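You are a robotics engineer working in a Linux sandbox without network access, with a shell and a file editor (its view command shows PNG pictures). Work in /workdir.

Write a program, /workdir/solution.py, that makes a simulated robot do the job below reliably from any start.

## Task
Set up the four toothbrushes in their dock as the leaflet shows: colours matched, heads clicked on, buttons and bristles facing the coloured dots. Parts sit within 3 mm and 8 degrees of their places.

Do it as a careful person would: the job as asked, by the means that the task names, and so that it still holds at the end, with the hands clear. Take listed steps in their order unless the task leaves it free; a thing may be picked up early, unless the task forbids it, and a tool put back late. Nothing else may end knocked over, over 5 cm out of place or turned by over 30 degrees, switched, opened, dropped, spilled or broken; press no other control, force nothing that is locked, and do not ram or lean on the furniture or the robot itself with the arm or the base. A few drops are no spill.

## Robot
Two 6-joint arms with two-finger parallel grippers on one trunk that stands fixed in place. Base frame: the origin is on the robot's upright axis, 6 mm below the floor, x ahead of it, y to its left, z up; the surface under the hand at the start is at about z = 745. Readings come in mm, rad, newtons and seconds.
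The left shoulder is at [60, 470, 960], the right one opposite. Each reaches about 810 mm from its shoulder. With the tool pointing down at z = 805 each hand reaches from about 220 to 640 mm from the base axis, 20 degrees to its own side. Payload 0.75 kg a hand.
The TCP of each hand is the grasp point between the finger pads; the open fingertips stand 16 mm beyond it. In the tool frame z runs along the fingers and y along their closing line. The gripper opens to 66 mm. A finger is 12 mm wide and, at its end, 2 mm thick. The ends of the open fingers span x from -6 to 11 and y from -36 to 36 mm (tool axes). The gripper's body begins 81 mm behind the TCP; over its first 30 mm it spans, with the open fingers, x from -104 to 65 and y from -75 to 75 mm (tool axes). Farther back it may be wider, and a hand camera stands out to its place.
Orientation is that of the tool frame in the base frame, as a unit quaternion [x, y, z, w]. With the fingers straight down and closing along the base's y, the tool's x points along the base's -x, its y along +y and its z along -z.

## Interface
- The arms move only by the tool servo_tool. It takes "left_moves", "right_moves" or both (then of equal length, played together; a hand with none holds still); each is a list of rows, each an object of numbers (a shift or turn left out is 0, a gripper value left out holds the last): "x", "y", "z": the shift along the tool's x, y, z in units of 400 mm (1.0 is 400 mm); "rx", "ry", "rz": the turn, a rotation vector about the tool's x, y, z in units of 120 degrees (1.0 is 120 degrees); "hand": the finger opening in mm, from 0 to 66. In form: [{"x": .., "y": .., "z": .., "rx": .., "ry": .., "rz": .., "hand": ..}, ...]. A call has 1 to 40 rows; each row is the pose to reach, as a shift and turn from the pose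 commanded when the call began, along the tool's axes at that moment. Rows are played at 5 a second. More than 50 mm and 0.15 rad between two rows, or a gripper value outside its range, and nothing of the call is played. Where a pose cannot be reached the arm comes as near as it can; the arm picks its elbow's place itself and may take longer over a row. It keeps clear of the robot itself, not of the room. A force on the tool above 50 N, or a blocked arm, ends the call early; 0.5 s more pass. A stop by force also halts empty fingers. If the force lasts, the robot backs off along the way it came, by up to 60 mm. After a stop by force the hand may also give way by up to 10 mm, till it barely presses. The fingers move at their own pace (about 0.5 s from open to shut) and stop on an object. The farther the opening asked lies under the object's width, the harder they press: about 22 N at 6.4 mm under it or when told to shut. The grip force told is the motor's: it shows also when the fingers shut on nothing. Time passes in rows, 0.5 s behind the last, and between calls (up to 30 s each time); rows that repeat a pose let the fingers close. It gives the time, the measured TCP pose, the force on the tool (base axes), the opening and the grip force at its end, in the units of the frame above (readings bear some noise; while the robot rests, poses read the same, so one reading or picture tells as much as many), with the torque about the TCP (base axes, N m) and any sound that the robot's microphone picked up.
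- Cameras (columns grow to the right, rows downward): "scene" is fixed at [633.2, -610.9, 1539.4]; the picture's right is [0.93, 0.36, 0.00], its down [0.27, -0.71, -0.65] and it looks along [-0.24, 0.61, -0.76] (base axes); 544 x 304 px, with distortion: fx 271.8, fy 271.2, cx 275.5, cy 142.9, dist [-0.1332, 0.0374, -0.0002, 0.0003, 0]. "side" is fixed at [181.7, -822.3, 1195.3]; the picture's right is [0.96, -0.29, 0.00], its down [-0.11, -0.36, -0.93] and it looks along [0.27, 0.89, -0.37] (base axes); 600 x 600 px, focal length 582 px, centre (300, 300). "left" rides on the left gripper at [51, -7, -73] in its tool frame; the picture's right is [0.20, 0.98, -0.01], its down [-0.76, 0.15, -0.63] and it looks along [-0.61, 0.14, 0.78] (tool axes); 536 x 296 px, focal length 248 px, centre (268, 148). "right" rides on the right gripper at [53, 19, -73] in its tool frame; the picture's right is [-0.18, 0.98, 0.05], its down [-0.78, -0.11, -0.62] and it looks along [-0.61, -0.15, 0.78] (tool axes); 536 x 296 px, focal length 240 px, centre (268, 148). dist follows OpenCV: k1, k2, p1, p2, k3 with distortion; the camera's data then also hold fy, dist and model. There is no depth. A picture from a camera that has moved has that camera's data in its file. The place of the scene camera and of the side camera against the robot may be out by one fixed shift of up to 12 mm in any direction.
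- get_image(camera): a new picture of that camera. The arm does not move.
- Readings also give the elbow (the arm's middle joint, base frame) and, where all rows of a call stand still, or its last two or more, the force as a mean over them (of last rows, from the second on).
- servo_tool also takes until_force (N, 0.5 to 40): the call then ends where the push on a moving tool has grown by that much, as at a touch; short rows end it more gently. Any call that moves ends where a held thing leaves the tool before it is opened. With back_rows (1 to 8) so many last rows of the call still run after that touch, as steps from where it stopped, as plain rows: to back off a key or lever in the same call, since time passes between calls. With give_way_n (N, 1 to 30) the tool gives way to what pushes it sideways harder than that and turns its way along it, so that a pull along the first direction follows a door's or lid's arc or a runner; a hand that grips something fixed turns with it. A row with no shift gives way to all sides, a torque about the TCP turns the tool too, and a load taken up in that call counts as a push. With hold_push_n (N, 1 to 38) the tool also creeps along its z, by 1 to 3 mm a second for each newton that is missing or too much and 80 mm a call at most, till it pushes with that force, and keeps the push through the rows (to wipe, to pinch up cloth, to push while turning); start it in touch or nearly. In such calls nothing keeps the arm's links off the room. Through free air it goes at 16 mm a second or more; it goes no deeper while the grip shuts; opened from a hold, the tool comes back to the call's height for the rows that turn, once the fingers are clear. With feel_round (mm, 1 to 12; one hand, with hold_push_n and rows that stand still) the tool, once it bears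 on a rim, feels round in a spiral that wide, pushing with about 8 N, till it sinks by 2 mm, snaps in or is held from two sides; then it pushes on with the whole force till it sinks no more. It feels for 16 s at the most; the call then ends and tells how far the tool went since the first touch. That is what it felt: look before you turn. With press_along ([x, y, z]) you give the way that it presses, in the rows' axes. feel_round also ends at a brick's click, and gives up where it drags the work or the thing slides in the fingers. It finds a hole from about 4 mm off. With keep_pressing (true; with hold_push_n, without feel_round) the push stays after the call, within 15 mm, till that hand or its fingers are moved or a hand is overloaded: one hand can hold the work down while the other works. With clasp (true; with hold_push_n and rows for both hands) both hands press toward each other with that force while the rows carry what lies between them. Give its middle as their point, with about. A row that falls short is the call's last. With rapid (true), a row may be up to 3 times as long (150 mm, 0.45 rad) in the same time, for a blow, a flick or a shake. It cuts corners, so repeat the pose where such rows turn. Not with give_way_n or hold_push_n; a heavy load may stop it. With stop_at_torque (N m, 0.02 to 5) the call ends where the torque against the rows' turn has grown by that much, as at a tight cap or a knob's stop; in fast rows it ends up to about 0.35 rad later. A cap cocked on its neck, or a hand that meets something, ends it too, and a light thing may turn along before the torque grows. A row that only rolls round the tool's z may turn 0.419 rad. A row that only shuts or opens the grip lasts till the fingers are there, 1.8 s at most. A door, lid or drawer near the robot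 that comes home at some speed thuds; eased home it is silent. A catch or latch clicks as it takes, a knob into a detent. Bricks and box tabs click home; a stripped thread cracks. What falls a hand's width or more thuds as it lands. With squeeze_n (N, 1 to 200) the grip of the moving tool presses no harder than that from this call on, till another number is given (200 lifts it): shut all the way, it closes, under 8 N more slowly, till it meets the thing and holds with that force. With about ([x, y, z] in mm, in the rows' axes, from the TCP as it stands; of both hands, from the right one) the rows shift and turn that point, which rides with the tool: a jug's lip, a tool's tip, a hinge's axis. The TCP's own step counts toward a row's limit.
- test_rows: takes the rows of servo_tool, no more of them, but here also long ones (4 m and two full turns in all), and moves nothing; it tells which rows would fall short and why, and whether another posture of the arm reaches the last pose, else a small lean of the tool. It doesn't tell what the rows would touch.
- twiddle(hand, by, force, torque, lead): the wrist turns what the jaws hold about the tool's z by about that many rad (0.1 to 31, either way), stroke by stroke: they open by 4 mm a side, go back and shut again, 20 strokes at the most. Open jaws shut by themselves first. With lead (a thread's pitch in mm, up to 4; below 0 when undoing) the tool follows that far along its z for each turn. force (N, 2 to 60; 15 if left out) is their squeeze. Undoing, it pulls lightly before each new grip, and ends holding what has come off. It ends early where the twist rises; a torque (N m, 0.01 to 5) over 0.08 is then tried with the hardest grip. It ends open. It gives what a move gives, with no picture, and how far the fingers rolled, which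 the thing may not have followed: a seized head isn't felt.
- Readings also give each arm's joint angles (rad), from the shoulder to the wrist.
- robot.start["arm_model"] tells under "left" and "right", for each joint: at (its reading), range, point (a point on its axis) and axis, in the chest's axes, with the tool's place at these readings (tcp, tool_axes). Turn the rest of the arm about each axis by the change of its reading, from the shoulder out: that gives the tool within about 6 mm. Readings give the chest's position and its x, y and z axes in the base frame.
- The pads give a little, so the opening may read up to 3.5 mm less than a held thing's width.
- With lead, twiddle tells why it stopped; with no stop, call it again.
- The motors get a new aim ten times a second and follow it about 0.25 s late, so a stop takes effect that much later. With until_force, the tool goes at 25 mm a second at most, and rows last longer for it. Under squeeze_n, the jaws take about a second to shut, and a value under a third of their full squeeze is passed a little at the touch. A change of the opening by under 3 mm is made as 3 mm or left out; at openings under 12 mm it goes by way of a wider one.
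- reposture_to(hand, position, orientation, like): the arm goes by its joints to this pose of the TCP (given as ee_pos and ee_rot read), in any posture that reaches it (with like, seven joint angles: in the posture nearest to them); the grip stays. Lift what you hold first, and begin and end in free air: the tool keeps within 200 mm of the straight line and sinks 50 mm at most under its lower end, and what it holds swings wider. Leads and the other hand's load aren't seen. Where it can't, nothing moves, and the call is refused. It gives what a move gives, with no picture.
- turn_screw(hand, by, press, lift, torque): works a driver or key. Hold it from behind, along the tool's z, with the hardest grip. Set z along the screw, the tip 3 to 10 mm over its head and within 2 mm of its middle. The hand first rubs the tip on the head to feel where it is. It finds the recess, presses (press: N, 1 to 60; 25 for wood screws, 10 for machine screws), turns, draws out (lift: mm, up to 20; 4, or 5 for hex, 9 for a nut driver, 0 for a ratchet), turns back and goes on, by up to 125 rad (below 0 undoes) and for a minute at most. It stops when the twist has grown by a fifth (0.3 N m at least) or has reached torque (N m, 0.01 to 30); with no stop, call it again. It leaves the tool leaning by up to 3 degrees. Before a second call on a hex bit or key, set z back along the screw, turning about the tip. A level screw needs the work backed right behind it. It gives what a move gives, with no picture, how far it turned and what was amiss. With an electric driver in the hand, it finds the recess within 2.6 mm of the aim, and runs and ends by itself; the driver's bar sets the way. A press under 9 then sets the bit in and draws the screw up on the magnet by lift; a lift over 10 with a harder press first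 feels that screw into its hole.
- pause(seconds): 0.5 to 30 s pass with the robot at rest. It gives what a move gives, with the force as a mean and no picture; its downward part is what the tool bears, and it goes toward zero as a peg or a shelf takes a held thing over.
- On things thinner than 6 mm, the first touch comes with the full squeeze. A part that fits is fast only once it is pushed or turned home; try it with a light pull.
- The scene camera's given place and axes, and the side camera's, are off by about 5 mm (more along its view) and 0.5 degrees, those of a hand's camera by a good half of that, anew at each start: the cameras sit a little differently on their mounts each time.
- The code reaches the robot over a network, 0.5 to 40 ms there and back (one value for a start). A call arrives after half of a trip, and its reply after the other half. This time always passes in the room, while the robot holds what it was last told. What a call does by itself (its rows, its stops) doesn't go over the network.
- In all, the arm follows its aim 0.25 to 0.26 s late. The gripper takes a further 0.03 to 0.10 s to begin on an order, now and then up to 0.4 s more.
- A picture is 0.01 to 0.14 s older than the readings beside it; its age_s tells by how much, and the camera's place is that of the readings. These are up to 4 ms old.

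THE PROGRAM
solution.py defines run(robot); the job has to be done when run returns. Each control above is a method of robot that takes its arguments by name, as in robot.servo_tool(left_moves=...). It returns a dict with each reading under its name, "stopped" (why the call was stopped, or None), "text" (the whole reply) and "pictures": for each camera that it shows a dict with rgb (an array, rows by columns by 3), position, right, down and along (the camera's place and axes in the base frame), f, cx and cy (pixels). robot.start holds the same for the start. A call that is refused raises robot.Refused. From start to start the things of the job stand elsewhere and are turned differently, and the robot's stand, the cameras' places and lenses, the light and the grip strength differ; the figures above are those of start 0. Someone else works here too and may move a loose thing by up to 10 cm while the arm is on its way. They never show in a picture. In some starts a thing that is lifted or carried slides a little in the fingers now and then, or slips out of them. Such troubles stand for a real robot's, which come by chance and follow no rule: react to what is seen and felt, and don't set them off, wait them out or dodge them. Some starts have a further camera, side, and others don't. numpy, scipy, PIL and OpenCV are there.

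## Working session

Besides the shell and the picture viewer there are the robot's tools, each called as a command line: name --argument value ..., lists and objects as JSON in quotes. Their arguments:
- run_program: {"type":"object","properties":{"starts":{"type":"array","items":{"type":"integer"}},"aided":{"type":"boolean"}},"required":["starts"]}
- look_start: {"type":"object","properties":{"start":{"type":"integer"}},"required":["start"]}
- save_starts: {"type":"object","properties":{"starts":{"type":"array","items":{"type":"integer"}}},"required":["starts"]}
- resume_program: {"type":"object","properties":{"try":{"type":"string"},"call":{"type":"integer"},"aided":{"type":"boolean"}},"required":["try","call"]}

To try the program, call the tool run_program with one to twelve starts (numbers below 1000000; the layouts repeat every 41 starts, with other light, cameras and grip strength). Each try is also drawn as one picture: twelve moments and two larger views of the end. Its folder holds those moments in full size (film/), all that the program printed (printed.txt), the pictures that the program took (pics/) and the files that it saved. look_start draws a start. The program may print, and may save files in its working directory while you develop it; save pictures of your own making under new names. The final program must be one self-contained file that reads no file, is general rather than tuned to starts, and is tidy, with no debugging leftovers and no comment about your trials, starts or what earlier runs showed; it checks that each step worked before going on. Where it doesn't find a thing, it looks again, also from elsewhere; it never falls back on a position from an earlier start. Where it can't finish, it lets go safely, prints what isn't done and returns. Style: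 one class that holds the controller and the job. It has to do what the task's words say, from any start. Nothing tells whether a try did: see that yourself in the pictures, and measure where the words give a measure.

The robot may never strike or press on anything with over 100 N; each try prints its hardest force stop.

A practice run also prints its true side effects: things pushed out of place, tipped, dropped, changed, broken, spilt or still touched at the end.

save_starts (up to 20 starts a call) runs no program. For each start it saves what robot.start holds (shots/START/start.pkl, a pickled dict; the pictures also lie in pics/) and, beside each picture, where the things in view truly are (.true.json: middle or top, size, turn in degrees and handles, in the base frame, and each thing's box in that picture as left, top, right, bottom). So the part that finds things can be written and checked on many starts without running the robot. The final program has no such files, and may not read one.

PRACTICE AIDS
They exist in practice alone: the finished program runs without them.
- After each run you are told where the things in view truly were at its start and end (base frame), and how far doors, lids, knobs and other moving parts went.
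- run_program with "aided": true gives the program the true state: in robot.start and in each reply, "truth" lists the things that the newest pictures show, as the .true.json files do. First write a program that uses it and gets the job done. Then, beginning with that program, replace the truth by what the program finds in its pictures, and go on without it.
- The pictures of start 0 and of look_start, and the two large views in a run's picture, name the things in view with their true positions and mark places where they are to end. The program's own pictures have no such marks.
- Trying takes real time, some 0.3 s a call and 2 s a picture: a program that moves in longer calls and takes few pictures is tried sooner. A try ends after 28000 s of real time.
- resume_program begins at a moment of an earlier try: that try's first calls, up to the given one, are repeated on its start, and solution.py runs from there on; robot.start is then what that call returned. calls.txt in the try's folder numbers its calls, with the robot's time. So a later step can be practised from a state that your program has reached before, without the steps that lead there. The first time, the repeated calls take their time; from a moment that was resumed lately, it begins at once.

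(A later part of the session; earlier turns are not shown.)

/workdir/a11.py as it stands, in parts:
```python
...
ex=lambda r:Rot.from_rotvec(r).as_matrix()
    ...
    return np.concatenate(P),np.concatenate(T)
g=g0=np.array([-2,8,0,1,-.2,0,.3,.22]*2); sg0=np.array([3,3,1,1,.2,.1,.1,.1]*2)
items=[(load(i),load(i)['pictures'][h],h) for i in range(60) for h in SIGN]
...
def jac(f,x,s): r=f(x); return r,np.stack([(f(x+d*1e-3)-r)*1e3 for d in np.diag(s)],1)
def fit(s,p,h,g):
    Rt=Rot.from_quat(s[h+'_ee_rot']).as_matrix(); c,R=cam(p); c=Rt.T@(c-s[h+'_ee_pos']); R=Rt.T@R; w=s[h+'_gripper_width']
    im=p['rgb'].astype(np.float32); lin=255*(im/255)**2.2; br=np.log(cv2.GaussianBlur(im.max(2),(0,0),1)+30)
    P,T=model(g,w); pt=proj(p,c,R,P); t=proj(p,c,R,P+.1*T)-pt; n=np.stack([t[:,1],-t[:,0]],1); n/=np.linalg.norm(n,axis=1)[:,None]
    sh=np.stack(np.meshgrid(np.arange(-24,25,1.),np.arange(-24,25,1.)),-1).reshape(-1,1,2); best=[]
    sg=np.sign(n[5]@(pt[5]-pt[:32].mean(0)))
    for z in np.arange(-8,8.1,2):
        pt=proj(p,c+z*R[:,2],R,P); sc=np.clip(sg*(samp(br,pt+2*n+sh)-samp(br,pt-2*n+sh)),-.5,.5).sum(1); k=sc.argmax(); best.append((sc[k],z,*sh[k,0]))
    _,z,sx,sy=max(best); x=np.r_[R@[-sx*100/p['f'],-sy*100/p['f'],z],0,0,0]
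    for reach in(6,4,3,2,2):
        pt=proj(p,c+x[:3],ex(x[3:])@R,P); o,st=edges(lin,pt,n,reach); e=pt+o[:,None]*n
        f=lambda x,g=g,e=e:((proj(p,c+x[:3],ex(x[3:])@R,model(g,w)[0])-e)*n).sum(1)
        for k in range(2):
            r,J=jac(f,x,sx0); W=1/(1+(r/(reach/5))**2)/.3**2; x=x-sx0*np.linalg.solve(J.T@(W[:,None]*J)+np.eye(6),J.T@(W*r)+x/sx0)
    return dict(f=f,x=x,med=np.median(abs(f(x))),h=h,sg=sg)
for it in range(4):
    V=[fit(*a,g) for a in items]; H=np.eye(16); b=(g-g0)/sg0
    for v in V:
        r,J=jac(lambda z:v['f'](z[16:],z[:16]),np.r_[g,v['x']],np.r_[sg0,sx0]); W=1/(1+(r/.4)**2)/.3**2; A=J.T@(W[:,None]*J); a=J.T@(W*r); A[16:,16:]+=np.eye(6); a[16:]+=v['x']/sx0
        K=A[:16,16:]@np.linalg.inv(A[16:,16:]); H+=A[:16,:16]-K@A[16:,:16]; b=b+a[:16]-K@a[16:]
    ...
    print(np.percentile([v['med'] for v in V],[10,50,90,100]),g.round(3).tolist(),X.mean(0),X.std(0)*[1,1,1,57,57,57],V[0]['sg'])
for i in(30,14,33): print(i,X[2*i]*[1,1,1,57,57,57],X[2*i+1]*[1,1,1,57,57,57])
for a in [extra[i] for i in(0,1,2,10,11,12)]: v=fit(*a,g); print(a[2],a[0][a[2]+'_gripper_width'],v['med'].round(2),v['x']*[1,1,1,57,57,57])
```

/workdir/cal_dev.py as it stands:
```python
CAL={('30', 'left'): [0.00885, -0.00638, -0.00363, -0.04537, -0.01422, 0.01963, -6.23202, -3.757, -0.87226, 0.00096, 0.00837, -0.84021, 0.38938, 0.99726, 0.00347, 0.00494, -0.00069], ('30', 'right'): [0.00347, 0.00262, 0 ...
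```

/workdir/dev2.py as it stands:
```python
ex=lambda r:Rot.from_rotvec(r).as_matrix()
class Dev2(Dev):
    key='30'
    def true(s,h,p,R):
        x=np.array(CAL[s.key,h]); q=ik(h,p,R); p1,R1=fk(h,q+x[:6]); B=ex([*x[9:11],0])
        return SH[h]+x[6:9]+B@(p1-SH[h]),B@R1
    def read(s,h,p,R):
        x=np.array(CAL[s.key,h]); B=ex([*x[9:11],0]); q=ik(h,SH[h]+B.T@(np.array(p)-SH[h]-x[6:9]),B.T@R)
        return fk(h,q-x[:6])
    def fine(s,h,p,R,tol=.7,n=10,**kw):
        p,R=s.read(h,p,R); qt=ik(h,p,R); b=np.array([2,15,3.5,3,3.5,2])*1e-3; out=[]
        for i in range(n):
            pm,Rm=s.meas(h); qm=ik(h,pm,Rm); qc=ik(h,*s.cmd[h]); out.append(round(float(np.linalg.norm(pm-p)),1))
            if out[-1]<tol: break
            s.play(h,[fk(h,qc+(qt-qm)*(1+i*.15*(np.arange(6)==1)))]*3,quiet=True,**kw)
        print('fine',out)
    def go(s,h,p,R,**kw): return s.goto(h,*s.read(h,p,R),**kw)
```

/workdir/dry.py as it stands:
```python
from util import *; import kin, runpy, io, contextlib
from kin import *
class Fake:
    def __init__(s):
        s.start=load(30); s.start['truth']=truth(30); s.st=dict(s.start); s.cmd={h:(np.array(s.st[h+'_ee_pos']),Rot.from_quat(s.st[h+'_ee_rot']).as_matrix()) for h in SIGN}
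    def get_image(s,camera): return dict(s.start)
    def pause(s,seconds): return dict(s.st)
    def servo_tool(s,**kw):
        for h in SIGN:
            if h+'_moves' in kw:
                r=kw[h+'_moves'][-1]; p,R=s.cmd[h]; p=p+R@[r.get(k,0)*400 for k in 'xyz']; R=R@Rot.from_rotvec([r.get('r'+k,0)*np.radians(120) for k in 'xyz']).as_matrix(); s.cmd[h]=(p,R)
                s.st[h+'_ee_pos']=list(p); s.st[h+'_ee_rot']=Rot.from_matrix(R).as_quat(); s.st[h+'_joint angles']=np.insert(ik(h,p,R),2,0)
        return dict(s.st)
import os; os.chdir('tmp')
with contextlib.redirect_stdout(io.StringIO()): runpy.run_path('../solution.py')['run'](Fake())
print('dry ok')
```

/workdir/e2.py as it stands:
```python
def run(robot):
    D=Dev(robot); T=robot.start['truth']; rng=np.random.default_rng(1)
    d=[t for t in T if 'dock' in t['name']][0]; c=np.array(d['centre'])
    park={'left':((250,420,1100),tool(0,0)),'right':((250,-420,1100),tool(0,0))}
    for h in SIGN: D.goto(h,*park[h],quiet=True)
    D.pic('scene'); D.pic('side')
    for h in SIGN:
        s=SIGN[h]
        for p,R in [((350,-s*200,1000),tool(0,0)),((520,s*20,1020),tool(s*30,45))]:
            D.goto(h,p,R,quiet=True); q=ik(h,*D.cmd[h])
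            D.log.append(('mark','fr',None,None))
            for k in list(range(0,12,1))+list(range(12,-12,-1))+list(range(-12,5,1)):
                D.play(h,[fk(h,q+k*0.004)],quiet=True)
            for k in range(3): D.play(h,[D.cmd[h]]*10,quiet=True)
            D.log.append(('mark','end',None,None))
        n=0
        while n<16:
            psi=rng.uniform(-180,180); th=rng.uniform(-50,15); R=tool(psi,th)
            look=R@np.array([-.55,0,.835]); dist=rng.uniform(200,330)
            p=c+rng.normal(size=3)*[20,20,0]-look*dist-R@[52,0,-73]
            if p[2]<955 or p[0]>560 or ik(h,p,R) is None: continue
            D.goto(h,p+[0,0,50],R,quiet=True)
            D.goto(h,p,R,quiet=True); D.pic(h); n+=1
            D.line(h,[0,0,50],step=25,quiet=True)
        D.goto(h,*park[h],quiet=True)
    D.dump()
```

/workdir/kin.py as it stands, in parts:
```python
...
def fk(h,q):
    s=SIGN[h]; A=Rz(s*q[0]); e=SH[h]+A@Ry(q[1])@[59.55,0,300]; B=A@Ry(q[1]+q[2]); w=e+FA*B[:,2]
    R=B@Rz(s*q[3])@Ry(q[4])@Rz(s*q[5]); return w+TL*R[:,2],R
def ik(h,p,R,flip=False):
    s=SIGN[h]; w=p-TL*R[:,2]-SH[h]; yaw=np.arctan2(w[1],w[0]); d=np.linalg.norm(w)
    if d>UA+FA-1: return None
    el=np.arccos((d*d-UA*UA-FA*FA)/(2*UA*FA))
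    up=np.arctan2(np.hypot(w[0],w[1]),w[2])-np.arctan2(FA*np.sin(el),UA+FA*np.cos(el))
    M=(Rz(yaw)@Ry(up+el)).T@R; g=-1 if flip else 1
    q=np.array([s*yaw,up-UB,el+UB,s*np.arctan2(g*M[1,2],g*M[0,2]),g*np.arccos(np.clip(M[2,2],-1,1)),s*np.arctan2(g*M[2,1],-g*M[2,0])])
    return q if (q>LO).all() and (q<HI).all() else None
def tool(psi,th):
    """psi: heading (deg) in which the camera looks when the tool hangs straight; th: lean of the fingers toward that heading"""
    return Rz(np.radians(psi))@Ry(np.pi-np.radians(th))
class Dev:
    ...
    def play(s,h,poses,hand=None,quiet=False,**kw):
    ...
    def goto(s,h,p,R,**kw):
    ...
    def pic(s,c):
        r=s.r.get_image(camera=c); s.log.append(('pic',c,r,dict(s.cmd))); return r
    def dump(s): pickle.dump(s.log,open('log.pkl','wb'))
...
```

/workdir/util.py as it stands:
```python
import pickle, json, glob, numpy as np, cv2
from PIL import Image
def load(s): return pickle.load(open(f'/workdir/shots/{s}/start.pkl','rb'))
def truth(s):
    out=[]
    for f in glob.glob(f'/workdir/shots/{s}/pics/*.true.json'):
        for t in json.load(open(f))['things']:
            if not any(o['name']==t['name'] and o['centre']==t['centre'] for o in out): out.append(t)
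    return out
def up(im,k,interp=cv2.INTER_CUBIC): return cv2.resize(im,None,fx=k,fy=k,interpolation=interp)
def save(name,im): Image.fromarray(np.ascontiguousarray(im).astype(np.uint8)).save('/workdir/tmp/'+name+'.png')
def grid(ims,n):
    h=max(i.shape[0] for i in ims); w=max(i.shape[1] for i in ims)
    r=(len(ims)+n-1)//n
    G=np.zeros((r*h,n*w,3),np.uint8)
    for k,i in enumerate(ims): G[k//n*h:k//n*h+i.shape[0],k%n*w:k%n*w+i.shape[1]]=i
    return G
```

```bash
cd /workdir; python3 - <<'E'
s=open('a11.py').read()
s=s.replace("g=g0=np.array([-2,8,0,1,-.2,0,.3,.22]*2)","g=g0=np.array([-.3,9.3,-.5,2,-.355,.1,.2,.42]*2)")
s=s.replace("def fit(s,p,h,g):","def fit(s,p,h,g,cal=None):\n    sx0=np.array([3,3,3,.005,.005,.005]) if cal is None else np.array([.3,.3,.3,.002,.002,.004])")
s=s.replace("w=s[h+'_gripper_width']\n","w=s[h+'_gripper_width']\n    if cal is not None: c=c+cal[11:14]; R=ex(cal[14:17])@R\n")
s=s.replace("h=h,sg=sg)","h=h,sg=sg,sx0=sx0)")
s=s.replace("V=[fit(*a,g) for a in items];","from cal_dev import CAL; V=[fit(*a,g,CAL.get((str(i//2),a[2]))) for i,a in enumerate(items)]+[fit(*extra[i],g,CAL['30',extra[i][2]]) for i in(0,2,10,11,12)];")
s=s.replace("        r,J=jac(lambda z","        sx0=v['sx0']; r,J=jac(lambda z").replace("range(4):\n    from","range(3):\n    from")
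s=s[:s.index("for i in(30,14")]+"for v in V[-5:]+V[60:62]+V[28:30]+V[66:68]: print(v['med'].round(2),v['x']*[1,1,1,57,57,57])"
open('a13.py','w').write(s)
E
python3 a13.py
```

```text
[0.09 0.11 0.15 0.92] [-1.462, 8.261, -0.202, 2.215, -0.356, 0.1, 0.204, 0.43, -1.479, 8.207, -0.229, 2.267, -0.357, 0.098, 0.207, 0.419] [-0.34  0.46  0.01  0.    0.    0.  ] [2.42 1.87 3.01 0.16 0.14 0.17] 1.0
[0.06 0.07 0.1  0.52] [-1.64, 8.143, -0.048, 2.304, -0.357, 0.1, 0.204, 0.433, -1.643, 8.06, -0.169, 2.373, -0.358, 0.098, 0.207, 0.421] [-0.76  0.35 -0.48 -0.   -0.    0.  ] [2.44 1.88 3.02 0.16 0.15 0.16] 1.0
[0.06 0.07 0.1  0.73] [-1.688, 8.111, 0.001, 2.34, -0.357, 0.1, 0.204, 0.433, -1.689, 8.021, -0.146, 2.404, -0.359, 0.098, 0.207, 0.423] [-0.75  0.32 -0.73  0.   -0.    0.  ] [2.45 1.88 3.03 0.16 0.15 0.16] 1.0
0.06 [-0.05 -0.13  0.32  0.    0.07  0.01]
0.12 [ 0.28 -0.09  0.32 -0.01  0.14 -0.02]
0.08 [ 0.05  0.15 -0.05 -0.09 -0.04  0.09]
0.73 [-0.29 -0.26  0.21  0.2  -0.02 -0.33]
0.2 [0.15 0.15 0.59 0.04 0.03 0.05]
0.09 [-0.13 -0.13  0.03 -0.03  0.02  0.17]
0.08 [ 0.1  -0.02  0.04 -0.03  0.03 -0.02]
0.1 [-0.01 -0.05 -0.27 -0.02 -0.02  0.09]
0.13 [ 0.38  0.   -0.57  0.    0.05  0.16]
0.05 [-0.02  0.09  0.36 -0.06  0.09  0.21]
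0.05 [ 0.19 -0.04 -0.47 -0.02 -0.02  0.35]
```

```bash
cd /workdir
cat > e6.py <<'E'
def run(robot):
    D=Dev2(robot)
    def look(h,target,R,dist,a=38,up=True):
        a=np.radians(a); p=np.array(target)-R@(np.array([52,0,-73])+dist*np.array([-np.sin(a),0,np.cos(a)]))
        if up: D.go(h,[*p[:2],970],R,quiet=True)
        D.go(h,p,R,quiet=True); D.play(h,[D.cmd[h]]*4,quiet=True); D.pic(h)
        if up: D.go(h,[*p[:2],970],R,quiet=True)
    look('left',(518,428,870),tool(-19,50),115)
    look('left',(518,428,820),tool(-19,50),135)
    look('left',(518,428,770),tool(-19,35),140)
    look('left',(518,428,830),tool(25,50),140)
    look('right',(444,-255,795),tool(6,45),115)
    look('right',(497,-404,800),tool(90,45),115)
    look('right',(497,-404,800),tool(0,-38),115)
    look('right',(394,-144,740),tool(30,30),120)
    look('right',(394,-144,740),tool(30,-30),130)
    look('right',(385,-29,765),tool(30,-10),130)
    R0=tool(0,90)
    D.go('right',(480,-60,1000),R0,quiet=True)
    D.go('right',(480,-60,920),R0,quiet=True)
    D.go('left',(350,100,1200),tool(-90,0),quiet=True)
    look('left',(370,-60,920),tool(-90,25),300,18,False)
    for a in (-45,-90,-135,45,90):
        q=ik('right',*D.cmd['right']); q[5]=np.radians(a*1.); D.goto('right',*fk('right',q),quiet=True); D.pic('left')
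    for a in (135,170,0):
        q=ik('right',*D.cmd['right']); q[5]=np.radians(a*1.); D.goto('right',*fk('right',q),quiet=True); D.pic('left')
    D.dump()
E
cat kin.py cal_dev.py dev2.py e6.py > solution.py; python3 dry.py 2>&1 | tail -12
```

```text
    look('right',(497,-404,800),tool(0,-38),115)
    ~~~~^^^^^^^^^^^^^^^^^^^^^^^^^^^^^^^^^^^^^^^^
  File "../solution.py", line 89, in look
    if up: D.go(h,[*p[:2],970],R,quiet=True)
           ~~~~^^^^^^^^^^^^^^^^^^^^^^^^^^^^^
  File "../solution.py", line 84, in go
    def go(s,h,p,R,**kw): return s.goto(h,*s.read(h,p,R),**kw)
                                           ~~~~~~^^^^^^^
  File "../solution.py", line 76, in read
    return fk(h,q-x[:6])
                ~^~~~~~
TypeError: unsupported operand type(s) for -: 'NoneType' and 'float'
```

```bash
cd /workdir; sed -i "s/tool(0,-38),115/tool(150,-38),115/; s/tool(30,-30),130/tool(-170,-30),130/; s/tool(30,-10),130/tool(30,0),130/" e6.py; cat kin.py cal_dev.py dev2.py e6.py > solution.py; python3 dry.py 2>&1 | tail -14 | head -3
```

```text
Traceback (most recent call last):
  File "/workdir/dry.py", line 15, in <module>
    with contextlib.redirect_stdout(io.StringIO()): runpy.run_path('../solution.py')['run'](Fake())
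```

```bash
cd /workdir; python3 dry.py 2>&1 | grep -A1 "in run"; sed -i "s/D.go('left',(350,100,1200),tool(-90,0),quiet=True)/D.go('left',(330,150,1150),tool(-90,25),quiet=True)/; s/(480,-60,/(480,20,/g; s/(370,-60,920),tool(-90,25),300,18/(370,20,920),tool(-90,25),310,18/" e6.py; cat kin.py cal_dev.py dev2.py e6.py > solution.py; python3 dry.py 2>&1 | grep -A1 "in run\|ok"
```

```text
  File "../solution.py", line 105, in run
    D.go('left',(350,100,1200),tool(-90,0),quiet=True)
dry ok
```

run_program --starts '[30]' --aided true

```text
start 30: the program ran to its end; ended at 141 s after 72 calls; force stops 0; side effects: none; picture: runs/010_start30/film.png
truly, at the start (base frame, mm): toothbrush dock middle [439.0, 55.0, 750.0], turned -118.0 degrees; pink toothbrush handle middle [507.0, 243.0, 812.0], turned -50.0 degrees; pink marker ring middle [394.0, -144.0, 739.0], turned -125.0 degrees; blue toothbrush handle middle [379.0, 250.0, 812.0], turned -93.0 degrees; blue marker ring middle [397.0, -221.0, 739.0], turned -140.0 degrees; green toothbrush handle middle [276.0, 257.0, 812.0], turned -38.0 degrees; green marker ring middle [458.0, -152.0, 739.0], turned 28.0 degrees; purple toothbrush handle middle [518.0, 428.0, 812.0], turned -109.0 degrees; purple marker ring middle [566.0, -133.0, 739.0], turned -152.0 degrees; brush head middle [444.0, -255.0, 780.0], turned -84.0 degrees; brush head middle [460.0, -298.0, 780.0], turned -85.0 degrees; brush head middle [496.0, -355.0, 780.0], turned -65.0 degrees; brush head middle [497.0, -404.0, 780.0], turned -90.0 degrees; brush head holder middle [483.0, -342.0, 747.0], turned -70.0 degrees; leaflet middle [747.0, -177.0, 862.0], turned -79.0 degrees
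truly, at the end (base frame, mm): toothbrush dock middle [439.0, 55.0, 750.0], turned -118.0 degrees; pink toothbrush handle middle [507.0, 243.0, 812.0], turned -50.0 degrees; pink marker ring middle [394.0, -144.0, 739.0], turned -125.0 degrees; blue toothbrush handle middle [379.0, 250.0, 812.0], turned -93.0 degrees; blue marker ring middle [397.0, -221.0, 739.0], turned -140.0 degrees; green toothbrush handle middle [276.0, 257.0, 812.0], turned -38.0 degrees; green marker ring middle [458.0, -152.0, 739.0], turned 28.0 degrees; purple toothbrush handle middle [518.0, 429.0, 812.0], turned -109.0 degrees; purple marker ring middle [566.0, -133.0, 739.0], turned -152.0 degrees; brush head middle [444.0, -255.0, 780.0], turned -84.0 degrees; brush head middle [460.0, -298.0, 780.0], turned -85.0 degrees; brush head middle [496.0, -355.0, 780.0], turned -65.0 degrees; brush head middle [497.0, -404.0, 780.0], turned -90.0 degrees; leaflet middle [747.0, -177.0, 862.0], turned -79.0 degrees; brush head holder middle [483.0, -342.0, 747.0], turned -70.0 degrees
```

```bash
cd /workdir; python3 -c "
from util import *
L=pickle.load(open('runs/010_start30/log.pkl','rb'))
P=[l[2]['pictures'][l[1]]['rgb'] for l in L if l[0]=='pic']
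save('a',grid([p[::-1,::-1] for p in P[:18]],3))
"
```

```text
(no output)
```

View /workdir/tmp/a.png

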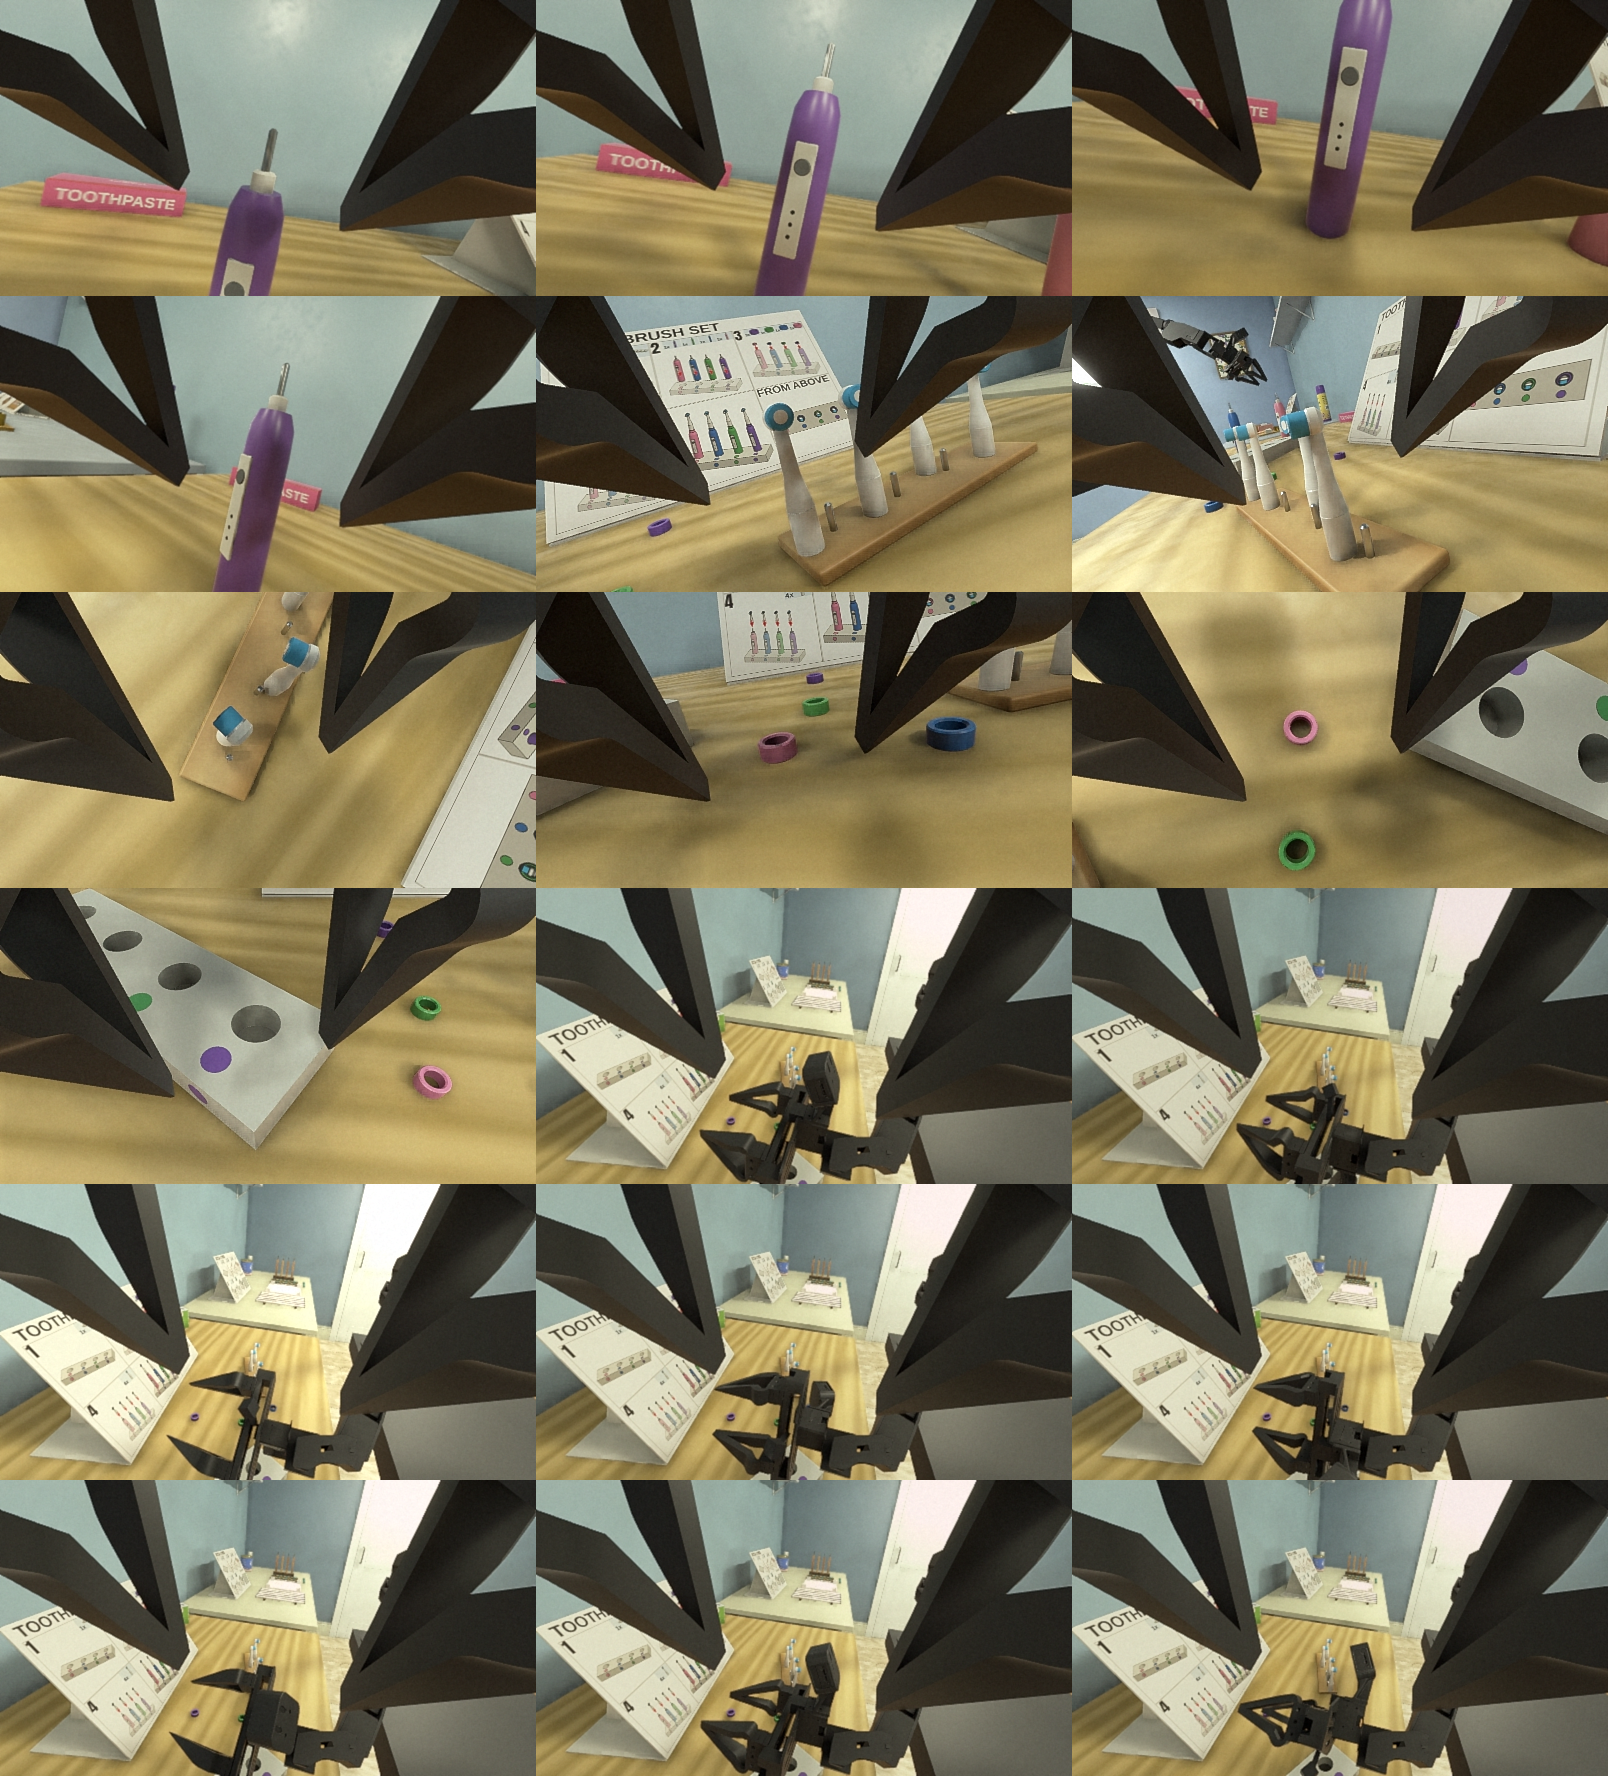

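```bash
cd /workdir && ls && cat util.py && cat kin.py && cat dev2.py && cat cal_dev.py
```

```text
a1.py
a10.py
a11.py
a12.py
a13.py
a2.py
a3.py
a4.py
a5.py
a6.py
a7.py
a8.py
a9.py
cal_dev.py
dev2.py
dry.py
e1.py
e2.py
e3.py
e4.py
e5.py
e6.py
kin.py
pics
runs
shots
solution.py
start0
tmp
util.py
import pickle, json, glob, numpy as np, cv2
from PIL import Image
def load(s): return pickle.load(open(f'/workdir/shots/{s}/start.pkl','rb'))
def truth(s):
    out=[]
    for f in glob.glob(f'/workdir/shots/{s}/pics/*.true.json'):
        for t in json.load(open(f))['things']:
            if not any(o['name']==t['name'] and o['centre']==t['centre'] for o in out): out.append(t)
    return out
def up(im,k,interp=cv2.INTER_CUBIC): return cv2.resize(im,None,fx=k,fy=k,interpolation=interp)
def save(name,im): Image.fromarray(np.ascontiguousarray(im).astype(np.uint8)).save('/workdir/tmp/'+name+'.png')
def grid(ims,n):
    h=max(i.shape[0] for i in ims); w=max(i.shape[1] for i in ims)
    r=(len(ims)+n-1)//n
    G=np.zeros((r*h,n*w,3),np.uint8)
    for k,i in enumerate(ims): G[k//n*h:k//n*h+i.shape[0],k%n*w:k%n*w+i.shape[1]]=i
    return G
import numpy as np, cv2, pickle, time
from scipy.spatial.transform import Rotation as Rot
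SIGN={'left':-1.0,'right':1.0}
SH={'left':np.array([60.,470,960]),'right':np.array([60.,-470,960])}
LO=np.array([-3.054,-1.815,0.035,-3.054,-1.8326,-3.054]); HI=np.array([3.054,1.2217,3.1067,3.054,2.199,3.054])
UA=np.hypot(59.55,300); UB=np.arctan2(59.55,300); FA=300.; TL=199.7
def Rz(a): c,s=np.cos(a),np.sin(a); return np.array([[c,-s,0],[s,c,0],[0,0,1.]])
def Ry(a): c,s=np.cos(a),np.sin(a); return np.array([[c,0,s],[0,1.,0],[-s,0,c]])
def Rx(a): c,s=np.cos(a),np.sin(a); return np.array([[1.,0,0],[0,c,-s],[0,s,c]])
def fk(h,q):
    s=SIGN[h]; A=Rz(s*q[0]); e=SH[h]+A@Ry(q[1])@[59.55,0,300]; B=A@Ry(q[1]+q[2]); w=e+FA*B[:,2]
    R=B@Rz(s*q[3])@Ry(q[4])@Rz(s*q[5]); return w+TL*R[:,2],R
def ik(h,p,R,flip=False):
    s=SIGN[h]; w=p-TL*R[:,2]-SH[h]; yaw=np.arctan2(w[1],w[0]); d=np.linalg.norm(w)
    if d>UA+FA-1: return None
    el=np.arccos((d*d-UA*UA-FA*FA)/(2*UA*FA))
    up=np.arctan2(np.hypot(w[0],w[1]),w[2])-np.arctan2(FA*np.sin(el),UA+FA*np.cos(el))
    M=(Rz(yaw)@Ry(up+el)).T@R; g=-1 if flip else 1
    q=np.array([s*yaw,up-UB,el+UB,s*np.arctan2(g*M[1,2],g*M[0,2]),g*np.arccos(np.clip(M[2,2],-1,1)),s*np.arctan2(g*M[2,1],-g*M[2,0])])
    return q if (q>LO).all() and (q<HI).all() else None
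def tool(psi,th):
    """psi: heading (deg) in which the camera looks when the tool hangs straight; th: lean of the fingers toward that heading"""
    return Rz(np.radians(psi))@Ry(np.pi-np.radians(th))
class Dev:
    def __init__(s,robot):
        s.r=robot; s.last=robot.start; s.log=[]; s.cmd={}
        for h in SIGN:
            p,R=s.meas(h); s.cmd[h]=(p,R)
        s.log.append(('start',None,robot.start,dict(s.cmd)))
    def meas(s,h): return np.array(s.last[h+'_ee_pos']),Rot.from_quat(s.last[h+'_ee_rot']).as_matrix()
    def q(s,h): return np.array(s.last[h+'_joint angles'])[[0,1,3,4,5,6]]
    def play(s,h,poses,hand=None,quiet=False,**kw):
        for i in range(0,len(poses),40):
            p0,R0=s.cmd[h]; rows=[]
            for p,R in poses[i:i+40]:
                d=R0.T@(p-p0)/400; r=Rot.from_matrix(R0.T@R).as_rotvec()/np.radians(120)
                row=dict(zip(['x','y','z','rx','ry','rz'],map(float,[*d,*r])))
                if hand is not None: row['hand']=float(hand)
                rows.append(row)
            s.last=s.r.servo_tool(**{h+'_moves':rows},**kw); s.cmd[h]=(p,R)
            s.log.append(('servo',h,{k:v for k,v in s.last.items() if k!='pictures'},dict(s.cmd)))
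            pm,Rm=s.meas(h)
            if not quiet: print(h,'t',s.last['t'],'at',pm,'err',(pm-p).round(1),np.degrees(Rot.from_matrix(Rm@R.T).as_rotvec()).round(1),'F',s.last[h+'_force'],'w',s.last[h+'_gripper_width'],s.last[h+'_finger_force'],s.last['stopped'],list(s.last['pictures']),[l for l in s.last['text'].split('\n') if not l.startswith(('left_','right_','chest','t:'))])
            if s.last['stopped']: s.cmd[h]=(pm,Rm); break
        return s.last
    def goto(s,h,p,R,**kw):
        q1=ik(h,np.array(p,float),R); q0=ik(h,*s.cmd[h])
        if q1 is None: print('unreachable',p); return None
        if q0 is None: q0=s.q(h)
        n=2
        while True:
            u=np.linspace(0,1,n+1); u=.5*u+.5*u*u*(3-2*u)
            P=[fk(h,q0+(q1-q0)*t) for t in u]
            if all(np.linalg.norm(a[0]-b[0])<35 and Rot.from_matrix(a[1].T@b[1]).magnitude()<.13 for a,b in zip(P,P[1:])): break
            n+=1
        return s.play(h,P[1:]+[P[-1]],**kw)
    def line(s,h,d,step=10,**kw):
        p,R=s.cmd[h]; d=np.array(d,float); n=max(1,int(np.ceil(np.linalg.norm(d)/step)))
        return s.play(h,[(p+d*(i+1)/n,R) for i in range(n)],**kw)
    def pic(s,c):
        r=s.r.get_image(camera=c); s.log.append(('pic',c,r,dict(s.cmd))); return r
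    def dump(s): pickle.dump(s.log,open('log.pkl','wb'))
def chain(h,q):
    s=SIGN[h]; A=Rz(s*q[0]); e=SH[h]+A@Ry(q[1])@[59.55,0,300]; B=A@Ry(q[1]+q[2]); w=e+FA*B[:,2]
    C=B@Rz(s*q[3]); R=C@Ry(q[4])@Rz(s*q[5])
    return np.array([SH[h],SH[h],e,w,w,w]),np.array([[0,0,s],A[:,1],A[:,1],s*B[:,2],C[:,1],s*R[:,2]]),w+TL*R[:,2],R
ex=lambda r:Rot.from_rotvec(r).as_matrix()
class Dev2(Dev):
    key='30'
    def true(s,h,p,R):
        x=np.array(CAL[s.key,h]); q=ik(h,p,R); p1,R1=fk(h,q+x[:6]); B=ex([*x[9:11],0])
        return SH[h]+x[6:9]+B@(p1-SH[h]),B@R1
    def read(s,h,p,R):
        x=np.array(CAL[s.key,h]); B=ex([*x[9:11],0]); q=ik(h,SH[h]+B.T@(np.array(p)-SH[h]-x[6:9]),B.T@R)
        return fk(h,q-x[:6])
    def fine(s,h,p,R,tol=.7,n=10,**kw):
        p,R=s.read(h,p,R); qt=ik(h,p,R); b=np.array([2,15,3.5,3,3.5,2])*1e-3; out=[]
        for i in range(n):
            pm,Rm=s.meas(h); qm=ik(h,pm,Rm); qc=ik(h,*s.cmd[h]); out.append(round(float(np.linalg.norm(pm-p)),1))
            if out[-1]<tol: break
            s.play(h,[fk(h,qc+(qt-qm)*(1+i*.15*(np.arange(6)==1)))]*3,quiet=True,**kw)
        print('fine',out)
    def go(s,h,p,R,**kw): return s.goto(h,*s.read(h,p,R),**kw)
CAL={('30', 'left'): [0.00885, -0.00638, -0.00363, -0.04537, -0.01422, 0.01963, -6.23202, -3.757, -0.87226, 0.00096, 0.00837, -0.84021, 0.38938, 0.99726, 0.00347, 0.00494, -0.00069], ('30', 'right'): [0.00347, 0.00262, 0.00938, 0.01036, -0.02459, -0.04293, 1.23651, -2.6767, 1.30763, 0.00261, -0.00361, 4.06809, 2.74294, -5.43743, 0.00143, -0.00412, -0.0009], ('14', 'left'): [0.01964, 0.00363, -0.0075, -0.0643, 0.00457, -0.01307, -1.80249, -3.07152, 0.16696, 0.00267, 0.00186, 0.69671, 2.0197, -6.58527, 0.00029, 0.00053, 1e-05], ('14', 'right'): [-0.01192, -0.00136, 0.00304, 0.04609, -0.01721, -0.09374, -1.66514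, -3.02821, 3.52533, 0.002, 0.00315, 1.97698, -0.41909, -3.10302, -0.00069, -0.00646, -0.00144], ('33', 'left'): [0.00715, 0.00565, -0.00663, -0.03175, -0.03363, -0.01411, -8.52098, -3.08205, 0.06629, -0.00079, 0.001, -0.23093, 1.14815, 0.17752, -0.00366, -0.00269, 0.00027], ('33', 'right'): [0.00788, 0.00036, -0.00075, -0.01937, 0.01257, -0.00232, 3.23311, -0.0286, 1.65048, -0.00203, 0.00222, -4.01304, 0.21475, 4.08316, -0.0013, 0.00467, -0.00057]}
```

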